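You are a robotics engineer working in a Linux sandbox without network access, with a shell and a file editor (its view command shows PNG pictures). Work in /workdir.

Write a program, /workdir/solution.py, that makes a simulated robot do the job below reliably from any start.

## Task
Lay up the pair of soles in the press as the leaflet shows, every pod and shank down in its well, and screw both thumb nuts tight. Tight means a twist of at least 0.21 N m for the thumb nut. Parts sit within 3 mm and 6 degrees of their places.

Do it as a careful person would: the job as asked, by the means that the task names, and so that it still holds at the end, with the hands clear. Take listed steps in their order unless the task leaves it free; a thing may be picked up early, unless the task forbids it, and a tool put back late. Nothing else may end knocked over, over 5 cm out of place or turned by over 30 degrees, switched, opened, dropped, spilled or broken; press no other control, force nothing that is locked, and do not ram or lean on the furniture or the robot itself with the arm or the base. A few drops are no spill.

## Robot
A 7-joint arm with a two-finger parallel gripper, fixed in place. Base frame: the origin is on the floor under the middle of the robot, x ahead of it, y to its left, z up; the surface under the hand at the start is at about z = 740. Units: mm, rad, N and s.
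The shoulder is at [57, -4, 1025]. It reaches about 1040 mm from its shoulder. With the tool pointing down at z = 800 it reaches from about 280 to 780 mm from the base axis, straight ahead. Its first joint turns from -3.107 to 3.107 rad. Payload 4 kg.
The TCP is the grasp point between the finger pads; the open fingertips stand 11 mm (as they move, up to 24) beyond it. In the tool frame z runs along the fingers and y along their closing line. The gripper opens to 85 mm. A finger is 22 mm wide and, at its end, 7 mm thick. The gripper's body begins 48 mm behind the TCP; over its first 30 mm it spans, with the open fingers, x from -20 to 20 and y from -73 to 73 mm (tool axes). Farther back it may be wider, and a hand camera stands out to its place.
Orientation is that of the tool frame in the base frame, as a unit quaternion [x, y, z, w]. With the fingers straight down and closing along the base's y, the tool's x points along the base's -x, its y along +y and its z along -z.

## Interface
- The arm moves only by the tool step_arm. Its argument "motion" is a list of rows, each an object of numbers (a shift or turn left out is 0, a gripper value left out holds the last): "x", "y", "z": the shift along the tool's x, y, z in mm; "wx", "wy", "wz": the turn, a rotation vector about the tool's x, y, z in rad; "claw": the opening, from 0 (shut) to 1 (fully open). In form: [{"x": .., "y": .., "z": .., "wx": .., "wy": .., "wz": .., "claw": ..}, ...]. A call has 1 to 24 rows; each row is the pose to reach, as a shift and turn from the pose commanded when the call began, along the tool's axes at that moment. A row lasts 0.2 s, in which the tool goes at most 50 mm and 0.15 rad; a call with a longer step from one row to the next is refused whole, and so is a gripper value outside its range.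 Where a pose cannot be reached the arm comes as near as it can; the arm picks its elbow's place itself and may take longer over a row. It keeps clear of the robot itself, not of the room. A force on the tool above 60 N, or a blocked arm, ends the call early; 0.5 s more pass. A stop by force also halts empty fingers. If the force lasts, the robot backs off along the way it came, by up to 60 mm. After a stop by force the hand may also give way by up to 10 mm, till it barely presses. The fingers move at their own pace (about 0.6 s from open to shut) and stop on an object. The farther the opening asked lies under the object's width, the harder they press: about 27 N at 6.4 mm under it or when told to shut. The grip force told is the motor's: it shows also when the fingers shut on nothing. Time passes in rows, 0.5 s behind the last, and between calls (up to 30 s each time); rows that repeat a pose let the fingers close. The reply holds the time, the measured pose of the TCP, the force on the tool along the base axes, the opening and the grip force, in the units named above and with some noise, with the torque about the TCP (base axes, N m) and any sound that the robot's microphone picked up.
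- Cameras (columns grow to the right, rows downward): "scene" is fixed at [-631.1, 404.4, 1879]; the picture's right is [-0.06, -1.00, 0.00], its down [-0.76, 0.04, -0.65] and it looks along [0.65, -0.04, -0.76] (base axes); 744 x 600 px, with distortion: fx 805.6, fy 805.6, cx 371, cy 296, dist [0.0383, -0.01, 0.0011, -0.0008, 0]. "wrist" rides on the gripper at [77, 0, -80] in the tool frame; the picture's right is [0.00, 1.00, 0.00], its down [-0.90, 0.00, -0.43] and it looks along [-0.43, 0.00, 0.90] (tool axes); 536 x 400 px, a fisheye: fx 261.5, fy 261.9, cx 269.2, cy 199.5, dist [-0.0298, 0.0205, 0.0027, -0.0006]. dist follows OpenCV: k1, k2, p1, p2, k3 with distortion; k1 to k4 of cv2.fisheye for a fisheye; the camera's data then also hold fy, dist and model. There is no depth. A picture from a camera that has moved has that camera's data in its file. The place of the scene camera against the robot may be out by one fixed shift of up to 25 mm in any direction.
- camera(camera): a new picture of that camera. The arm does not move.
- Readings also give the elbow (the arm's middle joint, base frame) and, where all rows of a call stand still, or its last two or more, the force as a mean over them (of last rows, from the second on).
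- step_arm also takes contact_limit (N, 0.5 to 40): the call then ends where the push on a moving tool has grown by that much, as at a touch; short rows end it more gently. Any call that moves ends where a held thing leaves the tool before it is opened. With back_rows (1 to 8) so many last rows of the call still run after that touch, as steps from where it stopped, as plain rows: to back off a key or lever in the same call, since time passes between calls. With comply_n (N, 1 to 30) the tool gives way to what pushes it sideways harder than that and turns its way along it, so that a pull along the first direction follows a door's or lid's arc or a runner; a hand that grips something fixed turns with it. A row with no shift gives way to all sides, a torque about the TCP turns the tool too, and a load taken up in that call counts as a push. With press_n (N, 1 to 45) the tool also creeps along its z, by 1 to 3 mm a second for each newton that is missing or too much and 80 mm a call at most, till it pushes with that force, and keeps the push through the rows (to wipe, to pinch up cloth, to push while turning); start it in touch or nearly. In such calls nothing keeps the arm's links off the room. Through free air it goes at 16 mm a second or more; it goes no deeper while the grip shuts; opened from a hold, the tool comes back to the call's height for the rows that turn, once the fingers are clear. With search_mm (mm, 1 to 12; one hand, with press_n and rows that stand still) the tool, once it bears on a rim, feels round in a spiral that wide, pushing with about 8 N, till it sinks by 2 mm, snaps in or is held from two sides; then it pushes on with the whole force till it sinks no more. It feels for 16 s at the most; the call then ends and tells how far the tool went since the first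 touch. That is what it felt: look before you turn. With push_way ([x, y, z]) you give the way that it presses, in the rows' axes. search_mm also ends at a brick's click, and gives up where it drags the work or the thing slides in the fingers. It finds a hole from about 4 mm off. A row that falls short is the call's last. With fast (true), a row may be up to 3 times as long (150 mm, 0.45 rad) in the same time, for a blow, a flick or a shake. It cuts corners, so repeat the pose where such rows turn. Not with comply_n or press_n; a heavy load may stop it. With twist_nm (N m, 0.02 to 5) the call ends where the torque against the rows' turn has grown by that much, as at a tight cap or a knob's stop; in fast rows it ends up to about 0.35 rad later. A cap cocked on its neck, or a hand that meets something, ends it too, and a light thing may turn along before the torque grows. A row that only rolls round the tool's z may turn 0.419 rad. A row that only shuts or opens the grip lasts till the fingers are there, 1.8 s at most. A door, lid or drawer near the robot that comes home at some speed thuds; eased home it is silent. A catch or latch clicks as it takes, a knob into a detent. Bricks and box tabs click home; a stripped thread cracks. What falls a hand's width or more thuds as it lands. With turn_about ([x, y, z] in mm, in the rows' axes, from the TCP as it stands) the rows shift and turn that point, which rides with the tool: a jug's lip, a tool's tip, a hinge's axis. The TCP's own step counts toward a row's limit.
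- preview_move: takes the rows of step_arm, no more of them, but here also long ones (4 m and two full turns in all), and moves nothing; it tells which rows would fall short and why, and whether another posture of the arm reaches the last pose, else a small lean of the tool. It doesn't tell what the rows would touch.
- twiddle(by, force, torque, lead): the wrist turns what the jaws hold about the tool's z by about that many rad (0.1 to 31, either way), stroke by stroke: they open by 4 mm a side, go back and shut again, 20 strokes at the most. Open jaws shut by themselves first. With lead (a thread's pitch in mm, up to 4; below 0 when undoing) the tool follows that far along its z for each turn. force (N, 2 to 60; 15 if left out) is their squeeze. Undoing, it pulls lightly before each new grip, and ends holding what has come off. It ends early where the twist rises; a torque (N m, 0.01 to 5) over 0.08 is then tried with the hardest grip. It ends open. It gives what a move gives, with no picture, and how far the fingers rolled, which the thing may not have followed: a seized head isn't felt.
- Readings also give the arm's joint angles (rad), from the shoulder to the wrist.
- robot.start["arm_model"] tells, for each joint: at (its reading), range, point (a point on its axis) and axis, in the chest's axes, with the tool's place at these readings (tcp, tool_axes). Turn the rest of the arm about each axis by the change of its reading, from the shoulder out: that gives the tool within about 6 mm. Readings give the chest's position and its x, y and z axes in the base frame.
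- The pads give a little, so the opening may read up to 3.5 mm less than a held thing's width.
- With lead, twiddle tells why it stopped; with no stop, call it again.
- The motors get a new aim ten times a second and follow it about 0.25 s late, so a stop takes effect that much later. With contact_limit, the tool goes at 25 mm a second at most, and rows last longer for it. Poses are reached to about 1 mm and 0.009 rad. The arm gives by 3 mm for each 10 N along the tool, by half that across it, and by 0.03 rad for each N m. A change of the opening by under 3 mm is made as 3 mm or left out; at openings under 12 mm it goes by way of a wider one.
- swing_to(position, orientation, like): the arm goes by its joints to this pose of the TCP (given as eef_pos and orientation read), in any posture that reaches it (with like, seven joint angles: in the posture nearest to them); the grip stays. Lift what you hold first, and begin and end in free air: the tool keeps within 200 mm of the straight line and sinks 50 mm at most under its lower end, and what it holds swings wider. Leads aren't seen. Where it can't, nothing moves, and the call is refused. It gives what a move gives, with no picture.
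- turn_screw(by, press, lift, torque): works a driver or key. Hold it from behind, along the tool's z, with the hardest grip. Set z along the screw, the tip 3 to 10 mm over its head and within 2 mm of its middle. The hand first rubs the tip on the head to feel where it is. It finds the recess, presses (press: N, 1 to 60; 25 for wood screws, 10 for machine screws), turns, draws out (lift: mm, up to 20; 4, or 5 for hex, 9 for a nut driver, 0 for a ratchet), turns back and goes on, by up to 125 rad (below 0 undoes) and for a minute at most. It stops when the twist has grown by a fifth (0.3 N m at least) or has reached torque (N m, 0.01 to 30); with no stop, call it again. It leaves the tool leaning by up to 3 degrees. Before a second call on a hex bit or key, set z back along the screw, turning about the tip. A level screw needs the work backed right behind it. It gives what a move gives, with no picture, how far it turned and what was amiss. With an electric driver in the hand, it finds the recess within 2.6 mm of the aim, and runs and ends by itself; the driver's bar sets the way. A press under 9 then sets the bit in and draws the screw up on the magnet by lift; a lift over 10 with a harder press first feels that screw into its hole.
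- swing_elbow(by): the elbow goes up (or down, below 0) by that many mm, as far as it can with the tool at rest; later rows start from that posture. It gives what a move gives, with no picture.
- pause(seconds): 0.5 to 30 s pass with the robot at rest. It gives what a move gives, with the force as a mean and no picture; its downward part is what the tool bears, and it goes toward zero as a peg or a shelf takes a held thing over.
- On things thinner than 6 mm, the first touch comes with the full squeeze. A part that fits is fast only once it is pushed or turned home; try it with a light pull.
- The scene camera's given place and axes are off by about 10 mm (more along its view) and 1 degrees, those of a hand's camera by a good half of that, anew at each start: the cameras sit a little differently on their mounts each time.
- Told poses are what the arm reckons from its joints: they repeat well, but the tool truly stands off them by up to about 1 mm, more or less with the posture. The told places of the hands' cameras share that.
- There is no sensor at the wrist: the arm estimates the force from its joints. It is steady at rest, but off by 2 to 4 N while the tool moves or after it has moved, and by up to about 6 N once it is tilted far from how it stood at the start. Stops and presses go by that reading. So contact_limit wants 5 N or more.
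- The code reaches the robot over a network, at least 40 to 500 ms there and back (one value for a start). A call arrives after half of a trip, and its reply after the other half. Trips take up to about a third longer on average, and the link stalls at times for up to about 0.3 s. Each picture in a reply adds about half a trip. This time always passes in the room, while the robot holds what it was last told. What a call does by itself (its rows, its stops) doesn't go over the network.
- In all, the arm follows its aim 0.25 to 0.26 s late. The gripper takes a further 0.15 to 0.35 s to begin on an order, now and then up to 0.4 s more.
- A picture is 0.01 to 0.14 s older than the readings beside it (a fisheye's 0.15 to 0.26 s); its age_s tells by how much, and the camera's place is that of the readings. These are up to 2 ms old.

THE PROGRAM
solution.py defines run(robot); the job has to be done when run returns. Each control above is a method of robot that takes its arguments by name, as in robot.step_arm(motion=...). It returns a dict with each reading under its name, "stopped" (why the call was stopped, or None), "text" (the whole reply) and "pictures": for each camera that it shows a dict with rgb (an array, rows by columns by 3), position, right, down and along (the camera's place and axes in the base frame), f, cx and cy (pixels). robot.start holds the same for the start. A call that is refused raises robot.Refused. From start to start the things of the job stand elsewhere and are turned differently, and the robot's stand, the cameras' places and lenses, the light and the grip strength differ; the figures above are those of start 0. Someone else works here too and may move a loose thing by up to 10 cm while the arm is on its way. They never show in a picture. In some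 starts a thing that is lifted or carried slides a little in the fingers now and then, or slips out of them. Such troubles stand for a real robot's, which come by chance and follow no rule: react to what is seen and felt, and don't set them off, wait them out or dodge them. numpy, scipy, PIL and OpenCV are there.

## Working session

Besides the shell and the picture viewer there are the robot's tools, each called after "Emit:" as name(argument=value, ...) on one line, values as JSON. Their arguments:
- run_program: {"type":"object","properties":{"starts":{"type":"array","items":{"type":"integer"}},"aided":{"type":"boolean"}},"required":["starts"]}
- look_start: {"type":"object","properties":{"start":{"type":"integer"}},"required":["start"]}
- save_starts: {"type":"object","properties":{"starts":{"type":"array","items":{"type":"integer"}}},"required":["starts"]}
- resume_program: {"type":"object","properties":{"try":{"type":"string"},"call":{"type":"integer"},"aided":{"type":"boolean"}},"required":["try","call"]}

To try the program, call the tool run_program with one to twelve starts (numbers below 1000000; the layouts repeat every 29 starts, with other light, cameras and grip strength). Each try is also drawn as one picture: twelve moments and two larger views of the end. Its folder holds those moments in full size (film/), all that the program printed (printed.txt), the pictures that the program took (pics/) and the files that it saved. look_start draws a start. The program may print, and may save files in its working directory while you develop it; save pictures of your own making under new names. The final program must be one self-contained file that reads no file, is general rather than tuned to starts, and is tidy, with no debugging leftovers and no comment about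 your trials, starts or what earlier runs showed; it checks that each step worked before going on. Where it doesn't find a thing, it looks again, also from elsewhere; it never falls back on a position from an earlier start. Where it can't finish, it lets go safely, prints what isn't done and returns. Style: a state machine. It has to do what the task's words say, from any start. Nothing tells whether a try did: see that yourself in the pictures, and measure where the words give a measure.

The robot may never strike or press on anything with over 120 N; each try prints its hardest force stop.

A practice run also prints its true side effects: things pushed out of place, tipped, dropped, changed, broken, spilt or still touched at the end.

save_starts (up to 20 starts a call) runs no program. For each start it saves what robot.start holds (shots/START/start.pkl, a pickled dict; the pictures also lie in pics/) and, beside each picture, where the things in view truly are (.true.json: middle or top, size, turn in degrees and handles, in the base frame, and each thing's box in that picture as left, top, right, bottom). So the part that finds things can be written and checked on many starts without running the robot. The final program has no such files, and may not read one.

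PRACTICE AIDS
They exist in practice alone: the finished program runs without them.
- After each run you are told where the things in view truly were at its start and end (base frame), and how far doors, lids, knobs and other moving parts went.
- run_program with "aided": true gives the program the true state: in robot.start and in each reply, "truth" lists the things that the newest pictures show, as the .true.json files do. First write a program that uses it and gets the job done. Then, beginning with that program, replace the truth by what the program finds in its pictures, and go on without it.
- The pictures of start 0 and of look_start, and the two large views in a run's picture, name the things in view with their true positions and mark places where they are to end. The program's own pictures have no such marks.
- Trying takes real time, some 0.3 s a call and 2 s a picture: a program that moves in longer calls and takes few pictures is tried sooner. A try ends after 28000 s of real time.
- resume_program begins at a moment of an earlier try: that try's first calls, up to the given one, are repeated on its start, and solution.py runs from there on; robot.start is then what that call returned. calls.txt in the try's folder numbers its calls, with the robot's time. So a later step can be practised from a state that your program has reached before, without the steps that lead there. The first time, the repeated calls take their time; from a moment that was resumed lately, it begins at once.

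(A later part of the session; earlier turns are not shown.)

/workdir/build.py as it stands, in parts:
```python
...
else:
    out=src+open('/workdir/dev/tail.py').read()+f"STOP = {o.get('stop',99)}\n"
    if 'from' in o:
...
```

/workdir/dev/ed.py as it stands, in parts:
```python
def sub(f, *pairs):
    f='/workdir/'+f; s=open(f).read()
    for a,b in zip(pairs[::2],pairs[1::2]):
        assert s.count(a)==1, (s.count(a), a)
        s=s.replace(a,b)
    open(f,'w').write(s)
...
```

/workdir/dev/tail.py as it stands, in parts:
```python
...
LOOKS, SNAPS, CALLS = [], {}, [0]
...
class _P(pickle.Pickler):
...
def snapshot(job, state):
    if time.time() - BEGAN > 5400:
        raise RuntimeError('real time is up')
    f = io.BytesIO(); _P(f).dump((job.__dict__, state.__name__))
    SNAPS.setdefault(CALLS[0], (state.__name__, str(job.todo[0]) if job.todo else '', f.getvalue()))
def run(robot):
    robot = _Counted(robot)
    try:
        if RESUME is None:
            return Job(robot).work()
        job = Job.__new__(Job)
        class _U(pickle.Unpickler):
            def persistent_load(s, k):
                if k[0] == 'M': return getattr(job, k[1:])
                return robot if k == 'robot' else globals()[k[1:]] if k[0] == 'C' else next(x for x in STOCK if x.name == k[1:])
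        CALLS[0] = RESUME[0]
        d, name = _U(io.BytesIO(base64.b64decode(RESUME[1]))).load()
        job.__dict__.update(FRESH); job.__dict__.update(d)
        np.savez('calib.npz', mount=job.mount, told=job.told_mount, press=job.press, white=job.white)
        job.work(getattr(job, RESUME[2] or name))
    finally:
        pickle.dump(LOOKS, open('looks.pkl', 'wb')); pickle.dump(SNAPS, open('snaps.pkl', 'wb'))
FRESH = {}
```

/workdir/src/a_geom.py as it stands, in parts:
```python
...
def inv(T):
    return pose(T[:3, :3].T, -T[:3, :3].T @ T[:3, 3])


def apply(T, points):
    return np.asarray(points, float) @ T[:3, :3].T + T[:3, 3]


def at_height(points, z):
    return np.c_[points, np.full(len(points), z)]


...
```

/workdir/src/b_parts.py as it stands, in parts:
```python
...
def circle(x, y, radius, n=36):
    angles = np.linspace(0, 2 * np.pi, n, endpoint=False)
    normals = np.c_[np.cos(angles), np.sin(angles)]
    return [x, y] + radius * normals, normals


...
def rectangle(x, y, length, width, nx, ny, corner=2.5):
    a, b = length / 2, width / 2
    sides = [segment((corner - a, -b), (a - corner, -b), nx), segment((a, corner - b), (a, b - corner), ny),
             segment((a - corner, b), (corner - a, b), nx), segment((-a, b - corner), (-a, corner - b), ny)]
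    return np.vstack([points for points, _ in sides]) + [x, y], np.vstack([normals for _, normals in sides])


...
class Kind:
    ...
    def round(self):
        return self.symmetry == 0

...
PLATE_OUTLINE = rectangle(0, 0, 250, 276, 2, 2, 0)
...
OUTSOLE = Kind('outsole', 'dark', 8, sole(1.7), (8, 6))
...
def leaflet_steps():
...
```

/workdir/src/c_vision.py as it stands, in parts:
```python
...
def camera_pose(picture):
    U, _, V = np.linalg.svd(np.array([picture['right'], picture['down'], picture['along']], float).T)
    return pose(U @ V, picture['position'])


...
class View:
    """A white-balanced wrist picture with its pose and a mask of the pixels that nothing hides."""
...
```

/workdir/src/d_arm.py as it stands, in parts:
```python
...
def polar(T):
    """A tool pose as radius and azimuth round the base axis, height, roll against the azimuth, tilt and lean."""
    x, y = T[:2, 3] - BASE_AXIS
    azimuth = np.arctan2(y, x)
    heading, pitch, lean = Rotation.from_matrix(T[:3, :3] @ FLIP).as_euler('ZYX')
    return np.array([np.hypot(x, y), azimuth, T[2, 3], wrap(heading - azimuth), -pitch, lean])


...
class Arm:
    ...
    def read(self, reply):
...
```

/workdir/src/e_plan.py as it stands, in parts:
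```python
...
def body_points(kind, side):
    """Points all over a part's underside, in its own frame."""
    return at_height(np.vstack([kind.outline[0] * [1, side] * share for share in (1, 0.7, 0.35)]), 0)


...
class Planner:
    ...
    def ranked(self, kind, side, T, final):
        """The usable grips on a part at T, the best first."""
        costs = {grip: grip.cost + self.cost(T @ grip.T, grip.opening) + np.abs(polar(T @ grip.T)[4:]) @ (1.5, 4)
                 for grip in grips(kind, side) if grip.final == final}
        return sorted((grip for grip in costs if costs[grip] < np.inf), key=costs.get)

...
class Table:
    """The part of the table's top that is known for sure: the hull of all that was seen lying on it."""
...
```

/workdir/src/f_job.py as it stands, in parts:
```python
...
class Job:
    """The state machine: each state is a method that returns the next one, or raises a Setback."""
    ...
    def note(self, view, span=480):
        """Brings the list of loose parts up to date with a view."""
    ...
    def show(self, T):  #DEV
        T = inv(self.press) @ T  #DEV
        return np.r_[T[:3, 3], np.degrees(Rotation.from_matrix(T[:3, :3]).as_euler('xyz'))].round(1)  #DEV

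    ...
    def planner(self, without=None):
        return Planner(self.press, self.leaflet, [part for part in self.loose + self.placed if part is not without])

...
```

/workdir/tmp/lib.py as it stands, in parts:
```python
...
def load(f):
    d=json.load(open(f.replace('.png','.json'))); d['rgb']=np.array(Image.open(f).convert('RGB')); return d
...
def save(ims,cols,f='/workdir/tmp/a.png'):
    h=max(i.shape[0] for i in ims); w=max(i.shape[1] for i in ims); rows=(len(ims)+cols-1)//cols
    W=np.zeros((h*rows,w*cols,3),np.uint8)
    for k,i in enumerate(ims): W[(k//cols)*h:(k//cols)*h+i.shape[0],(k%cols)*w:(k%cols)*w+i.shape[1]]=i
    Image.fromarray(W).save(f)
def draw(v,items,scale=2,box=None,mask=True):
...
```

```bash
cd /workdir && rm -f runs/027*/snaps.pkl && python - <<'E'
from dev.ed import *
sub('dev/tail.py',"_P(f).dump((job.__dict__, state.__name__))","_P(f).dump(({**job.__dict__, 'views': []}, state.__name__))")
sub('dev/tail.py',"FRESH = {}","FRESH = {}")
sub('dev/tail.py',"    SNAPS.setdefault(","    pickle.dump(LOOKS, open('looks.pkl', 'wb'))\n    SNAPS.setdefault(")
E
cat dev/ed.py; for s in 1 7; do echo "#### $s"; cat runs/027_start$s/printed.txt; cut -c1-170 runs/027_start$s/log.txt | tail -75; done
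```

```text
def sub(f, *pairs):
    f='/workdir/'+f; s=open(f).read()
    for a,b in zip(pairs[::2],pairs[1::2]):
        assert s.count(a)==1, (s.count(a), a)
        s=s.replace(a,b)
    open(f,'w').write(s)
def block(f, start, end, new):
    f='/workdir/'+f; s=open(f).read(); a=s.index(start); b=s.index(end,a+1) if end else len(s)
    open(f,'w').write(s[:a]+new+s[b:])
#### 1
 80    seat 5.81 [-0.05 -0.02  5.81  0.05  0.03  0.25] [-1.6  1.5  1.4]
 80    tamp -0.84
 81 == yellow heel pod (left) [-196.5  247.   -12.     0.     0.   -44.9] r 463.27
 83    confirm [-196.6  246.7  -12.     0.     0.   -44.9] (array([-196.2,  246.6,  -12. ,    0. ,    0. ,  -44.9]), np.float64(0.9523809523809523))
 84    shut 37.7 20.8 moved [-0.31 -1.29  0.  ] 0.89 0.97 [ 0.11 -0.16] J [ 0.62 -0.13]
 84    goal cost 0.26 60.
 84 !! setback in carry DROP 13/21
 84    lost at [-82.5  82.6  42.9   0.1   0.   58. ] 51.7
 85    missed yellow heel pod [-82.5  82.6 -12.    0.    0.   58. ]
 85    new yellow heel pod [-110.5  196.4  -12.     0.     0.   -44.9] 0.92 1
 85 == yellow heel pod (left) [-110.5  196.4  -12.     0.     0.   -44.9] r 508.36
 87    confirm [-111.2  196.3  -12.     0.     0.   -44.9] (array([-110.7,  196.4,  -12. ,    0. ,    0. ,  -44.9]), np.float64(0.9642857142857143))
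 88    shut 37.9 21. moved [-0.33 -1.02  0.  ] 0.89 0.96 [0.03 0.08] J [ 0.73 -0.19]
 88    goal cost 0.26 60.
 89    in hand [0.07 0.01 0.08] [-0.02 -0.14 -0.  ] 0.89 0.95
 89    midsole [ 0.4 54.8 -0.1] [ 0.1 55.5 -0.3] 0.86 0.78
 89    seat 5.84 [ 0.54 -0.24  5.84 -0.09 -0.34 -0.15] [-2.3 -1.8  0.8]
 89    tamp -0.84
 90 == yellow heel pod (right) [-173.6 -239.1  -12.     0.     0.   -44.9] r 436.66
 92    confirm [-174.3 -238.7  -12.     0.     0.   -44.9] (array([-173.9, -238.9,  -12. ,    0. ,    0. ,  -44.9]), np.float64(0.9880952380952381))
 93    shut 37.9 20.2 moved [-0.2  -0.59  0.  ] 0.89 0.93 [ 0.09 -0.6 ] J [ 0.54 -0.1 ]
 93    goal cost 0.25 45.
 93 !! setback in carry DROP 9/26
 93    lost at [-131.9 -185.2    5.3   -0.4    0.1   -4.8] 51.7
 94    missed yellow heel pod [-131.9 -185.2  -12.     0.     0.    -4.8]
 94    new yellow heel pod [-155.1 -217.5  -12.     0.     0.   -44.9] 0.94 1
 94 == yellow heel pod (right) [-155.1 -217.5  -12.     0.     0.   -44.9] r 444.06
 96    confirm [-155.3 -217.7  -12.     0.     0.   -44.9] (array([-155.2, -217.5,  -12. ,    0. ,    0. ,  -44.9]), np.float64(0.9880952380952381))
 97    shut 37.7 20.6 moved [-0.03 -0.32  0.  ] 0.89 0.97 [ 0.22 -0.52] J [ 0.57 -0.17]
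 97    goal cost 0.22 -45.
 98    in hand [ 0.19 -0.01  0.07] [-0.01 -0.62  0.  ] 0.89 0.97
 98    midsole [  0.4 -55.4   0.1] [  0.2 -55.4   0.3] 0.84 0.91
 98    seat 6.69 [ 0.49  0.32  6.69 -0.16 -0.2   0.05] [-1.3 -2.4  1.3]
 98    tamp -0.84
 99 == red ball pod (left) [-241.9  193.1  -12.     0.     0.   -44.9] r 394.52
101    confirm [-241.7  192.9  -12.     0.     0.   -44.9] (array([-241.4,  192.6,  -12. ,    0. ,    0. ,  -44.9]), np.float64(0.8690476190476191))
102    shut 25.6 20.4 moved [-0.14 -0.65  0.  ] 0.86 0.75 [0.21 0.64] J [ 0.48 -0.42]
102    goal cost 0.2 -30.
102 !! setback in carry DROP 26/31
102    lost at [ 48.1  39.2  42.4   0.    0.1 -30.3] 39.6
103    missed red ball pod [ 48.1  39.2 -12.    0.    0.  -30.3]
104    missed red ball pod [ 48.1  39.2 -12.    0.    0.  -30.3]
105    missed red ball pod [ 48.1  39.2 -12.    0.    0.  -30.3]
105    astray at ([83.3, 62.0, 26.4, 16.9, -14.6, -45.8], 0.93) ([83.6, 62.4, 26.7, 22.5, -14.0, -47.3], 0.91)
105    stage with [-0.13  0.04  0.02] 25.7
105 == red ball pod (left) [ 83.3  62.   26.4  16.9 -14.6 -45.8] r 652.5
106    confirm [ 81.7  62.5  24.4   0.    0.  -43.3] (array([ 81.7,  62.6,  24.4,   0. ,   0. , -43.3]), np.float64(0.9642857142857143))
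106    off by [-4.56  0.19 -6.17  0.01  0.1   0.  ] 87.0]
out of reach, approached as far as the arm can: row 6 (row 6: joint 4 at its end (1 is at the shoulder); short by 6.0 mm and 0.07 rad)
joints allow a turn about the tool's z of: [2.793, -3.142]
chest position: [-0.1, -0.1, 1024.7]
chest axes: [[1.0, 0.0, 0.0], [0.0, 1.0, 0.0], [0.0, 0.0, 1.0]]
106 !! setback in pick the fingers came down on something
106    off by [23.45  1.07 97.42  0.    0.   -0.  ] 092.0]
out of reach, approached as far as the arm can: row 2 (row 2: joint 4 at its end (1 is at the shoulder); short by 9.0 mm and 0.0 rad)
joints allow a turn about the tool's z of: [2.967, -3.142]
chest position: [-0.1, -0.1, 1024.7]
chest axes: [[1.0, 0.0, 0.0], [0.0, 1.0, 0.0], [0.0, 0.0, 1.0]]
106    off by [14.46  0.71 72.88 -0.01  0.01 -0.  ] 9]
out of reach, approached as far as the arm can: row 3 (row 3: joint 4, 6 at its end (1 is at the shoulder); short by 23.0 mm and 0.0 rad)
joints allow a turn about the tool's z of: [2.967, -3.142]
chest position: [-0.1, -0.1, 1024.7]
chest axes: [[1.0, 0.0, 0.0], [0.0, 1.0, 0.0], [0.0, 0.0, 1.0]]
106 !! setback in recover the arm fell short
106    off by [10.57  1.17 53.42  0.01  0.    0.  ] 15.1]
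out of reach, approached as far as the arm can: row 3 (row 3: joint 4 at its end (1 is at the shoulder); short by 17.0 mm and 0.0 rad)
joints allow a turn about the tool's z of: [2.793, -3.142]
chest position: [-0.1, -0.1, 1024.7]
chest axes: [[1.0, 0.0, 0.0], [0.0, 1.0, 0.0], [0.0, 0.0, 1.0]]
106    off by [ 6.8  -0.21 29.12  0.    0.03 -0.  ] 
out of reach, approached as far as the arm can: row 3 (row 3: joint 4, 6 at its end (1 is at the shoulder); short by 10.0 mm and 0.035 rad)
joints allow a turn about the tool's z of: [2.793, -3.142]
chest position: [-0.1, -0.1, 1024.7]
chest axes: [[1.0, 0.0, 0.0], [0.0, 1.0, 0.0], [0.0, 0.0, 1.0]]
106 !! setback in recover the arm fell short
#### 7
 36    shut 51.7 26.8 moved [-0.03  0.99  3.26] 0.77 1. [-0.86 -4.28] J [ 0.47 -0.18]
 36    goal cost 0.04 0.
 37    in hand [-1.36  0.82 -2.27] [0.08 3.62 1.33] 0.78 0.89
 37    seat -0.13 [-0.23  0.41 -0.13  0.02 -0.05  0.25] [0.  0.6 3.8]
 38    lies [0.73 0.43 0.   0.3 ] 1. 0.9
 38 == midsole (left) [  47.4 -306.   -12.     0.     0.    -0.5] r 630.26
 40    confirm [  45.8 -306.4  -12.     0.     0.    -0.4] (array([  46. , -306.6,  -12. ,    0. ,    0. ,   -0.4]), np.float64(0.9266666666666666))
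 41    shut 54. 34.8 moved [ 0.32  0.73 -2.47] 0.84 0.97 [-0.59 -1.08] J [0.67 0.1 ]
 41    goal cost 0.07 0.
 41 !! setback in carry DROP 17/29
 41    lost at [-143.8  -97.7   48.     0.    -0.3   -1.9] 66.4
 42    missed midsole [-143.8  -97.7  -12.     0.     0.    -1.9]
 42    missed green small pod [-185.4 -182.5  -12.     0.     0.    -0.2]
 43    missed midsole [-143.8  -97.7  -12.     0.     0.    -1.9]
 43    missed green small pod [-185.4 -182.5  -12.     0.     0.    -0.2]
 44    missed midsole [-143.8  -97.7  -12.     0.     0.    -1.9]
 44    astray at ([-153.8, -175.9, -4.0, -25.6, 2.2, -15.5], 0.79) ([-153.8, -175.9, -3.5, -26.9, 2.3, -15.6], 0.78)
 44    stage with [ 1.45 -0.1   0.04] 13
 44 == midsole (left) [-153.8 -175.9   -4.   -25.6    2.2  -15.5] r 400.98
 45    confirm [-153.9 -175.8   -3.8  -25.9    2.   -15.5] None
 45 !! setback in pick the part is not under the hand
 46    new midsole [ -57.1 -206.8  -12.     0.     0.   -13.1] 1. 1
 46    missed green small pod [-185.4 -182.5  -12.     0.     0.    -0.2]
 46 == midsole (left) [ -57.1 -206.8  -12.     0.     0.   -13.1] r 502.01
 47    missed green small pod [-185.4 -182.5  -12.     0.     0.    -0.2]
 48    confirm [ -57.5 -206.4  -12.     0.     0.   -12.9] (array([ -57.8, -206.8,  -12. ,    0. ,    0. ,  -12.9]), np.float64(0.9370860927152318))
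 49    shut 53.2 35.2 moved [-1.   -0.23 -3.92] 0.84 0.98 [-0.47 -1.1 ] J [ 0.34 -0.35]
 49    goal cost 0.07 0.
 50    in hand [-0.01  0.01 -0.02] [ 0.01 -0.02  0.04] 0.84 0.96
 50    seat 0. [ 0.31 -0.08  0.   -0.1  -0.07 -0.05] [-1.4 -1.6  4.6]
 51    lies [0.4  0.11 0.   0.11] 1. 0.86
 51 == midsole (right) [ 11.1 314.2 -12.    0.    0.    2.6] r 691.44
 53    confirm [ 12.  314.  -12.    0.    0.    2.7] (array([ 11.9, 314.1, -12. ,   0. ,   0. ,   2.7]), np.float64(0.956953642384106))
 54    shut 53.2 35.3 moved [-1.15  1.11  3.69] 0.85 1. [-0.53 -1.06] J [ 0.88 -0.84]
 54    goal cost 0.04 0.
 54 !! setback in carry DROP 15/28
 54    lost at [-147.2  131.    47.9    0.1   -0.1   12.9] 65.9
 55    missed midsole [-147.2  131.   -12.     0.     0.    12.9]
 55    new midsole [-144.4  204.1  -12.     0.     0.    14.7] 0.99 1
 55    new green small pod [-172.3 -192.1  -12.     0.     0.    -0.2] 1. 1
 55    stage with [-0.38 -0.    0.  ] 56
 55 == midsole (right) [-144.4  204.1  -12.     0.     0.    14.7] r 500.91
 57    confirm [-143.9  203.3  -12.     0.     0.    14.7] (array([-143.7,  203.4,  -12. ,    0. ,    0. ,   14.9]), np.float64(0.7973856209150327))
 58    shut 57.5 35.2 moved [ 0.71  0.26 -0.02] 0.88 0.97 [-1.01 -1.38] J [ 0.68 -0.63]
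 58    set down at [-130.6  204.1  -12.     0.     0.    29.9]
 59    in hand [ 0.03 -0.01 -0.03] [-0.01 -0.05  0.01] 0.89 0.94
 59 == midsole (right) [-130.6  204.1  -12.     0.     0.    29.9] r 512.08
 61    confirm [-130.9  204.5  -12.     0.     0.    29.7] (array([-130.4,  203.9,  -12. ,    0. ,    0. ,   29.7]), np.float64(0.9478260869565217))
 62    shut 53.6 35.3 moved [-0.11  1.16  3.32] 0.84 0.98 [-0.49 -0.97] J [ 0.38 -0.55]
 62    goal cost 0.04 0.
 63    in hand [-0.01  0.02 -0.06] [ 0.05 -0.06  0.02] 0.84 0.96
 63    seat -0.19 [-0.05 -0.6  -0.19  0.1  -0.06 -0.22] [-0.3 -0.9  2.8]
 64    lies [-0.34 -0.61  0.   -0.24] 1. 0.92
 64 == shank (left) [-141.   315.3  -12.     0.     0.    85.3] r 576.6
 66    confirm [-142.2  315.3  -12.     0.     0.    85.2] (array([-142.1,  315.1,  -12. ,    0. ,    0. ,   85.3]), np.float64(0.972972972972973))
 67    shut 18.1 24.8 moved [0.37 0.84 0.07] 0.68 1. [-0.92 -0.37] J [0.97 0.29]
 67    goal cost 0.08 0.
 67 !! setback in carry DROP 21/25
 67    lost at [-42.6  62.7  44.    0.    0.    1.6] 32.1
 68    missed shank [-42.6  62.7 -12.    0.    0.    1.6]
 68    stage with [-0.06  0.17  0.  ] 60
 68 == shank (left) [  47.4 -517.1  -12.     0.     0.    51.4] r 728.77
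 70    confirm [  47.3 -519.1  -12.     0.     0.    51.6] (array([  46.9, -519. ,  -12. ,    0. ,    0. ,   51.4]), np.float64(1.0))
 71    shut 60.1 24.7 moved [ 0.14 -0.26  0.36] 0.81 0.98 [ 0.   -1.06] J [ 0.99 -0.1 ]
 71    set down at [  -7.6 -496.2  -12.     0.     0.    -8.6]
 72    in hand [ 0.04  0.09 -0.01] [-0.01  0.15 -0.05] 0.81 0.7
 72 == shank (left) [  -7.6 -496.2  -12.     0.     0.    -8.6] r 672.01
 74    confirm [  -5.5 -494.4  -12.     0.     0.    -8.5] (array([  -5.9, -494.4,  -12. ,    0. ,    0. ,   -8.8]), np.float64(1.0))
 75    shut 18.1 24.6 moved [0.58 1.1  0.13] 0.66 1. [-0.11 -0.49] J [1.19 0.39]
 75    goal cost 0.09 0.
 76    in hand [-0.13 -0.01  0.03] [ 0.    0.05 -0.1 ] 0.66 0.98
 76    midsole [ 0.4 55.2  0.1] [ 0.6 54.8  0.3] 0.66 0.79
 76    seat 6.2 [ 0.56 -0.23  6.2  -0.19 -0.17 -0.26] [-0.1 -0.8  2.3]
 76    tamp -0.84
 77 !! setback in seek the hand cannot get at it
```

```bash
cd /workdir && ls runs/027_start1 runs/027_start19; tail -22 runs/027_start1/calls.txt | cut -c1-250; ls runs/027_start1/pics | tail -8; cat runs/027_start1/pics/$(ls runs/027_start1/pics | grep json | tail -1)
```

```text
runs/027_start1:
calib.npz
log.txt
pics
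printed.txt
solution.py

runs/027_start19:
calib.npz
calls.txt
film
film.png
log.txt
looks.pkl
pics
printed.txt
solution.py
376_wrist.json
376_wrist.png
388_wrist.json
388_wrist.png
390_wrist.json
390_wrist.png
393_wrist.json
393_wrist.png
{"position": [397.1, 574.1, 1031.4], "right": [0.909, 0.413, 0.0565], "down": [0.3585, -0.844, 0.3991], "along": [0.2125, -0.3424, -0.9151], "f": 261.5, "cx": 269.2, "cy": 199.5, "fy": 261.9, "dist": [-0.0298, 0.0205, 0.0027, -0.0006], "model": "fisheye", "age_s": 0.229}tail: cannot open 'runs/027_start1/calls.txt' for reading: No such file or directory
```

```bash
cd /workdir && cut -c1-170 runs/027_start7/log.txt | head -48; for s in 9 ; do echo "#### $s"; cut -c1-170 runs/027_start$s/log.txt | tail -40; done
```

```text
  6 press [606.18  96.22 752.  ] 0.16 miss 0.15 told [ 77.05   0.08 -80.02]
  7 leaflet [214.9  -2.9 -12.    0.    0.    4.3]
 12 missing [] 19
 12 == outsole (left) [  7.4 206.3 -12.    0.    0.    2.1] r 630.32
 14    confirm [  6.  205.9 -12.    0.    0.    2. ] (array([  6.1, 205.4, -12. ,   0. ,   0. ,   2.1]), np.float64(0.9916666666666667))
 15    shut 51.9 26.6 moved [-0.    1.29 -1.9 ] 0.8 0.96 [-0.79 -4.14] J [ 0.69 -0.82]
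 15    goal cost 0.08 0.
 15 !! setback in carry DROP 13/22
 15    lost at [-142.2  105.3   48.4    0.1   -0.1    7.3] 65.7
 16    missed outsole [-142.2  105.3  -12.     0.     0.     7.3]
 16    new outsole [-144.1  169.8  -12.     0.     0.     9.2] 0.93 1
 16 == outsole (left) [-144.1  169.8  -12.     0.     0.     9.2] r 481.54
 18    confirm [-143.6  169.6  -12.     0.     0.     9.4] (array([-143.9,  169.1,  -12. ,    0. ,    0. ,    9.3]), np.float64(0.7583333333333333))
 19    shut 51.9 27.6 moved [ 1.97  0.46 -2.63] 0.75 0.8 [-0.95 -4.35] J [ 0.36 -0.98]
 19    goal cost 0.07 0.
 20    in hand [-0.13  0.07 -0.09] [-0.03  0.09 -0.02] 0.76 0.97
 20    seat -0.11 [ 0.21 -0.25 -0.11 -0.13  0.    0.22] [ 0.  -0.8  4.5]
 21    lies [ 0.01 -0.95  0.   -0.4 ] 1. 0.74
 21 == outsole (right) [  38.1 -207.1  -12.     0.     0.     0.4] r 595.26
 23    confirm [  37.2 -210.6  -12.     0.     0.     0.5] (array([  37.3, -210.9,  -12. ,    0. ,    0. ,    0.4]), np.float64(1.0))
 24    shut 51.9 27.4 moved [ 0.42 -0.43  1.18] 0.77 1. [-0.52 -4.29] J [ 0.57 -0.07]
 24    goal cost 0.03 0.
 24 !! setback in carry DROP 11/23
 24    lost at [-136.  -177.9   27.9    0.3   -0.4   -3. ] 65.9
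 25    missed outsole [-136.  -177.9  -12.     0.     0.    -3. ]
 25    new outsole [ -57.6 -207.8  -12.     0.     0.    -1.6] 0.86 1
 25    new shank [ -61.2 -228.7  -12.     0.     0.   170.5] 0.8 0
 26    missed shank [ -61.2 -228.7  -12.     0.     0.   170.5]
 27    missed outsole [ -56.1 -209.6  -12.     0.     0.    -2.3]
 27    astray at ([-57.1, -208.4, -11.1, -10.5, 1.5, -1.4], 0.73) ([-57.1, -208.4, -11.2, -10.1, 1.5, -1.4], 0.73)
 27 !! setback in seek the hand cannot get at it
 29    new shank [ 219.7 -100.4  -12.     0.     0.    93.7] 0.77 0
 30    astray at ([-56.7, -208.1, -10.8, -5.8, 2.4, -1.6], 0.66) ([-56.7, -208.1, -10.8, -6.2, 2.3, -1.5], 0.66)
 30    stage with [ 0.21 -0.04 -0.1 ] 52
 30 == outsole (right) [ -56.7 -208.1  -10.8   -5.8    2.4   -1.6] r 502.75
 31    confirm [ -55.8 -208.4   -8.2   -4.1    2.5   -1.7] (array([ -56.1, -208.3,   -8.2,   -4.1,    2.5,   -1.7]), np.float64(0.9545454545454546))
 32    shut 52.8 34.1 moved [-0.49  0.63 -0.32] 0.76 0.91 [ 0.86 -3.3 ] J [ 0.77 -0.22]
 32    set down at [  -6.7 -196.2  -12.     0.     0.    -1.5]
 33    in hand [-0.   -0.05 -0.05] [0.06 0.06 0.06] 0.76 0.98
 33 == outsole (right) [  -6.7 -196.2  -12.     0.     0.    -1.5] r 549.18
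 35    confirm [  -5.8 -196.4  -12.     0.     0.    -1.5] (array([  -5.6, -196.5,  -12. ,    0. ,    0. ,   -1.2]), np.float64(0.8333333333333334))
 36    shut 51.7 26.8 moved [-0.03  0.99  3.26] 0.77 1. [-0.86 -4.28] J [ 0.47 -0.18]
 36    goal cost 0.04 0.
 37    in hand [-1.36  0.82 -2.27] [0.08 3.62 1.33] 0.78 0.89
 37    seat -0.13 [-0.23  0.41 -0.13  0.02 -0.05  0.25] [0.  0.6 3.8]
 38    lies [0.73 0.43 0.   0.3 ] 1. 0.9
 38 == midsole (left) [  47.4 -306.   -12.     0.     0.    -0.5] r 630.26
 40    confirm [  45.8 -306.4  -12.     0.     0.    -0.4] (array([  46. , -306.6,  -12. ,    0. ,    0. ,   -0.4]), np.float64(0.9266666666666666))
#### 9
  6 press [502.17 422.68 752.  ] 44.79 miss 0.09 told [ 76.84   0.06 -80.07]
  7 leaflet [210.2 -91.3 -12.    0.    0.    6. ]
 12 missing [] 19
 12    stage with [-0.22  0.17  0.  ] 52
 12 == outsole (left) [  54.8  215.7  -12.     0.     0.  -176.2] r 696.92
 14    confirm [  55.   215.6  -12.     0.     0.  -176.5] None
 14 !! setback in pick the part is not under the hand
 15 !! setback in seek the hand cannot get at it
 16 !! setback in seek the hand cannot get at it
```

```bash
cd /workdir && cat tmp/t_v.py; cat >> tmp/lib.py <<'E'
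def pic(d,n):
    c=np.load(d+'/calib.npz'); fs=sorted(glob.glob(d+'/pics/*wrist.png'),key=lambda f:int(os.path.basename(f).split('_')[0]))
    if os.path.exists(d+'/looks.pkl'):
        L=pickle.load(open(d+'/looks.pkl','rb')); gap=L[n-1][0]
        f=fs[n] if int(os.path.basename(fs[0]).split('_')[0])==0 and len(fs)>len(L) else fs[-len(L):][n-1]
    else: gap=85; f=fs[n]
    p=load(f)
    return View(p,camera_pose(p)@inv(c['told']),c['mount'],gap,c['white'])
E
ls runs/027_start9/pics | head -40 | tr '\n' ' '; python tmp/t_v.py runs/027_start9 13 14 15 16
```

```text
exec(open('/workdir/tmp/lib.py').read())
d=sys.argv[1]; ns=[int(a) for a in sys.argv[2:]]
save([draw(pic(d,n),[],1,mask=False) for n in ns],min(3,len(ns)))
000_scene.json 000_scene.png 000_wrist.json 000_wrist.png 004_wrist.json 004_wrist.png 007_wrist.json 007_wrist.png 009_wrist.json 009_wrist.png 012_wrist.json 012_wrist.png 014_wrist.json 014_wrist.png 017_wrist.json 017_wrist.png 019_wrist.json 019_wrist.png 023_wrist.json 023_wrist.png 026_wrist.json 026_wrist.png 029_wrist.json 029_wrist.png 032_wrist.json 032_wrist.png 035_wrist.json 035_wrist.png 038_wrist.json 038_wrist.png 040_wrist.json 040_wrist.png 045_wrist.json 045_wrist.png 051_wrist.json 051_wrist.png 056_wrist.json 056_wrist.png 
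```

View /workdir/tmp/a.png

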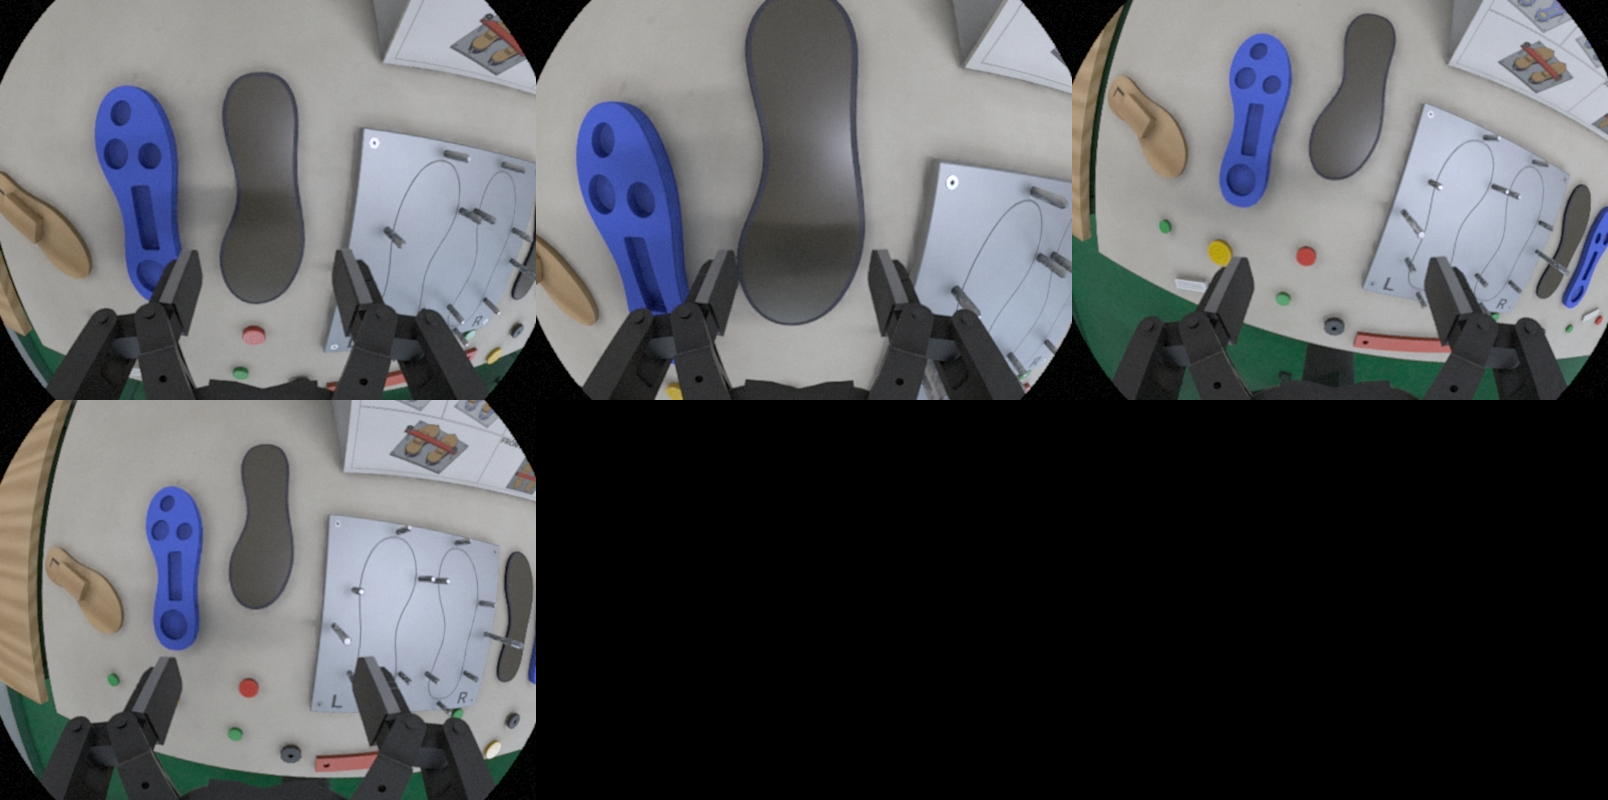

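```bash
cd /workdir && cat >> tmp/lib.py <<'E'
def rebuild(d,ns,table_at=12):
    c=np.load(d+'/calib.npz'); job=Job.__new__(Job)
    job.press,job.leaflet,job.table=c['press'],c['leaflet'],None
    job.todo=leaflet_steps(); job.loose,job.placed,job.setbacks=[],[],[]; job.part=None
    for n in ns:
        job.note(pic(d,n))
        if n==table_at: job.table=Table(np.vstack([apply(job.press, at_height(PLATE_OUTLINE[0], 0)),*(apply(p.T, body_points(p.kind, p.side)) for p in job.loose)]))
    return job
def plan_map(job,extra=(),s=0.8):
    W=np.full((int(1100*s),int(1700*s),3),255,np.uint8)
    def px(P): P=np.asarray(P,float); return np.c_[(1000-P[:,1])*s,(1000-P[:,0])*s].round().astype(np.int32)
    for r in (330,500,650,720): cv2.polylines(W,[px(circle(60,0,r,90)[0])],True,(220,220,220),1)
    cv2.polylines(W,[px(job.table.hull[:,0])],True,(0,160,0),1)
    cv2.polylines(W,[px(apply(job.press,at_height(PLATE_OUTLINE[0],0)))],True,(0,0,0),1)
    cv2.polylines(W,[px(apply(job.leaflet,at_height(rectangle(75,0,150,430,2,2,0)[0],0)))],True,(0,0,0),1)
    for p in job.loose+job.placed: cv2.polylines(W,[px(apply(p.T,at_height(p.kind.outline[0]*[1,p.side],0)))],True,(255,0,0) if p.missed else (0,0,255),1)
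    for k,sd,T in extra: cv2.polylines(W,[px(apply(T,at_height(k.outline[0]*[1,sd],0)))],True,(255,0,255),1)
    return W
E
cat > tmp/t10.py <<'E'
exec(open('/workdir/tmp/lib.py').read())
d='runs/027_start9'
job=rebuild(d,range(7,17))
p=[p for p in job.loose if p.kind is OUTSOLE and p.side==1][0]
print(job.show(p.T),polar(p.T)[0])
pl=job.planner(); R=pl.ranked(p.kind,p.side,p.T,False)
for g in R[:12]: print(g.T[:3,3],np.degrees(polar(p.T@g.T)[3:]),g.width,g.opening,g.cost)
print(len(R))
Image.fromarray(plan_map(job)).save('tmp/a.png')
pickle.dump([(q.kind.name,q.side,q.T) for q in job.loose],open('tmp/l9.pkl','wb'))
E
time python tmp/t10.py
```

```text
[ 110.   214.1  -12.     0.     0.  -177.2] 749.5156546732636
[-10.731   6.4    24.734] [-12.256  20.      0.   ] 52 66 0.17453292519943295
[-2.542  6.8   23.023] [-12.359  10.      0.   ] 56 70 0.6872664625997165
[-9.919  6.4   24.945] [-12.269  30.      0.   ] 52 66 0.2617993877991494
[-23.886   5.713  24.365] [-6.369 20.     0.   ] 54 68 0.774532925199433
[-2.007  6.8   23.976] [-12.368  20.      0.   ] 56 70 0.774532925199433
[-8.722  6.4   24.444] [-12.289  40.      0.   ] 52 66 0.3490658503988659
[-23.139   5.788  24.606] [-6.375 30.     0.   ] 54 68 0.8617993877991494
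[-1.322  6.8   24.247] [-12.379  30.      0.   ] 56 70 0.8617993877991494
[-6.197  6.4   23.246] [-12.329  50.      0.   ] 52 66 0.4363323129985824
[-22.005   5.902  24.144] [-6.385 40.     0.   ] 54 68 0.9490658503988658
[-0.241  6.8   23.826] [-12.397  40.      0.   ] 56 70 0.9490658503988658
[-3.256  6.4   21.809] [-12.377  58.     -0.   ] 52 66 0.5061454830783556
80
real	0m17.747s
user	0m16.809s
sys	0m1.054s
```

View /workdir/tmp/a.png

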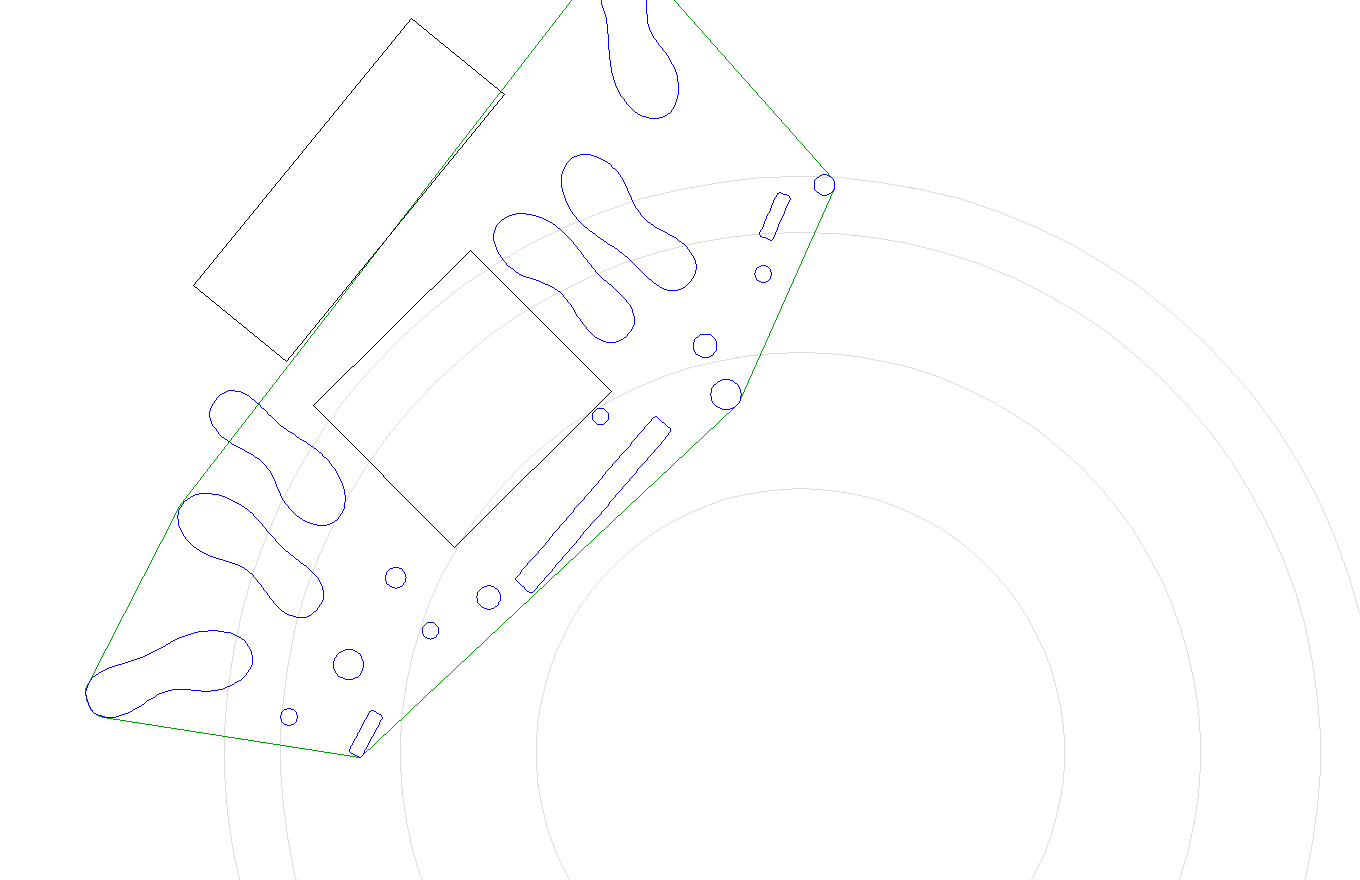

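```bash
cd /workdir && for s in 18 12; do echo "#### $s"; cat runs/027_start$s/printed.txt | cut -c1-200; cut -c1-150 runs/027_start$s/log.txt | tail -32; done
```

```text
#### 18
Stopped, as the part is not to be seen. Not done: outsole (left), outsole (right), midsole (left), midsole (right), shank (left), shank (right), yellow heel pod (left), yellow heel pod (right), red ba
  6 press [553.62 144.54 752.  ] 0.03 miss 0.11 told [ 76.85   0.26 -80.08]
  7 leaflet [217.8 -87.5 -12.    0.    0.    1.5]
 12 missing [] 19
 12 == outsole (left) [ 33.8 211.5 -12.    0.    0.    6. ] r 636.29
 14    confirm [ 33.5 210.5 -12.    0.    0.    5.9] (array([ 33.3, 210.1, -12. ,   0. ,   0. ,   6. ]), np.float64(1.0))
 15    shut 52.4 20.5 moved [-0.11  0.02 -2.28] 0.81 0.98 [-0.61 -3.73] J [ 0.76 -0.96]
 15    goal cost 0.11 0.
 15 !! setback in carry DROP 12/23
 15    lost at [-143.4  158.6   39.7   -0.1    0.    14.2] 66.4
 16    missed outsole [-143.4  158.6  -12.     0.     0.    14.2]
 17    missed outsole [-143.4  158.6  -12.     0.     0.    14.2]
 18    missed outsole [-143.4  158.6  -12.     0.     0.    14.2]
 18    new outsole [-97.  199.8 -12.    0.    0.   11.7] 0.82 1
 18 == outsole (left) [-97.  199.8 -12.    0.    0.   11.7] r 525.12
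 19    missed outsole [-97.  199.8 -12.    0.    0.   11.7]
 19 !! setback in seek the part is not to be seen
 20    missed outsole [-97.  199.8 -12.    0.    0.   11.7]
 21    missed outsole [-97.  199.8 -12.    0.    0.   11.7]
 22    new shank [ 219.8 -184.6  -12.     0.     0.    91.4] 0.82 0
 22 == outsole (left) [-97.  199.8 -12.    0.    0.   11.7] r 525.12
 23    missed outsole [-97.  199.8 -12.    0.    0.   11.7]
 23 !! setback in seek the part is not to be seen
 24 == outsole (left) [-97.  199.8 -12.    0.    0.   11.7] r 525.12
 25    missed outsole [-97.  199.8 -12.    0.    0.   11.7]
 25 !! setback in seek the part is not to be seen
 26    missed outsole [-97.  199.8 -12.    0.    0.   11.7]
 27 == outsole (left) [-96.9 202.5 -12.    0.    0.    9.1] r 526.99
 28    missed outsole [-96.9 202.5 -12.    0.    0.    9.1]
 28 !! setback in seek the part is not to be seen
#### 12
  7 leaflet [165.3  78.2 -12.    0.    0.    1.6]
 12 missing [] 19
 12 == outsole (left) [  6.  212.4 -12.    0.    0.   -6.3] r 607.46
 14    confirm [  5.4 212.2 -12.    0.    0.   -6.3] (array([  6.7, 211.9, -12. ,   0. ,   0. ,  -6.5]), np.float64(0.8761061946902655))
 15    shut 51.6 40.8 moved [-0.07  0.31 -1.72] 0.77 0.98 [-0.59 -4.8 ] J [ 0.65 -0.88]
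 15    goal cost 0.05 0.
 15 !! setback in carry DROP 8/22
 15    lost at [-101.2  205.7   17.7    0.1   -0.1   -2.1] 66.4
 16    missed outsole [-101.2  205.7  -12.     0.     0.    -2.1]
 16    new outsole [-18.5 211.3 -12.    0.    0.   -6.3] 1. 1
 16 == outsole (left) [-18.5 211.3 -12.    0.    0.   -6.3] r 584.85
 18    confirm [-18.7 211.3 -12.    0.    0.   -6.2] (array([-17.6, 210.8, -12. ,   0. ,   0. ,  -6.3]), np.float64(0.8672566371681416))
 19    shut 51.9 40.8 moved [-0.05  0.58 -0.98] 0.78 0.97 [-0.82 -4.92] J [ 0.59 -0.88]
 19    goal cost 0.06 0.
 19    stopped: stopped in row 17: the held thing left the tool; the commanded pose is now the measured one force [ 0.7  2.1 -0.9] z 824.8
 19    off by [-90.71  -7.68 -15.65   0.01  -0.    -0.04] 
 19    stopped: stopped in row 17: the held thing left the tool; the commanded pose is now the measured one force [ 0.7  2.1 -0.9] z 824.8
 19 !! setback in carry stopped in row 17: the held thing left the tool; the commanded pose is now the measured one
 19    lost at [-92.1  62.6  47.1   0.4   0.2   2.4] 45.2
 20    missed outsole [-92.1  62.6 -12.    0.    0.    2.4]
 21    missed outsole [-92.1  62.6 -12.    0.    0.    2.4]
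 21    missed yellow heel pod [-179.8  100.9  -12.     0.     0.     0.1]
 22    missed outsole [-92.1  62.6 -12.    0.    0.    2.4]
 22    missed yellow heel pod [-179.8  100.9  -12.     0.     0.     0.1]
 22    astray at ([-156.5, 100.7, -3.2, 0.0, 0.0, 34.4], 0.92) ([-156.5, 100.7, -3.2, 0.0, 0.0, 34.4], 0.92)
 22    stage with [ 0.23 -0.    0.  ] 52
 22 == outsole (left) [-156.5  100.7   -3.2    0.     0.    34.4] r 414.21
 23    confirm [-156.5  100.7   -3.1    0.     0.    34.4] None
 23 !! setback in pick the part is not under the hand
 24    missed yellow heel pod [-179.8  100.9  -12.     0.     0.     0.1]
 25    missed yellow heel pod [-179.8  100.9  -12.     0.     0.     0.1]
 26    missed yellow heel pod [-179.8  100.9  -12.     0.     0.     0.1]
```

```bash
cd /workdir && cat > tmp/t_w.py <<'E'
exec(open('/workdir/tmp/lib.py').read())
ims=[]
for a in sys.argv[1:]:
    d,ns=a.split(':')
    ims+=[draw(pic(glob.glob('runs/'+d)[0],int(n)),[],1,mask=False) for n in ns.split(',')]
save(ims,min(3,len(ims)))
E
python tmp/t_w.py 027_start18:18,19,20 027_start12:22,23,24
```

```text
(no output)
```

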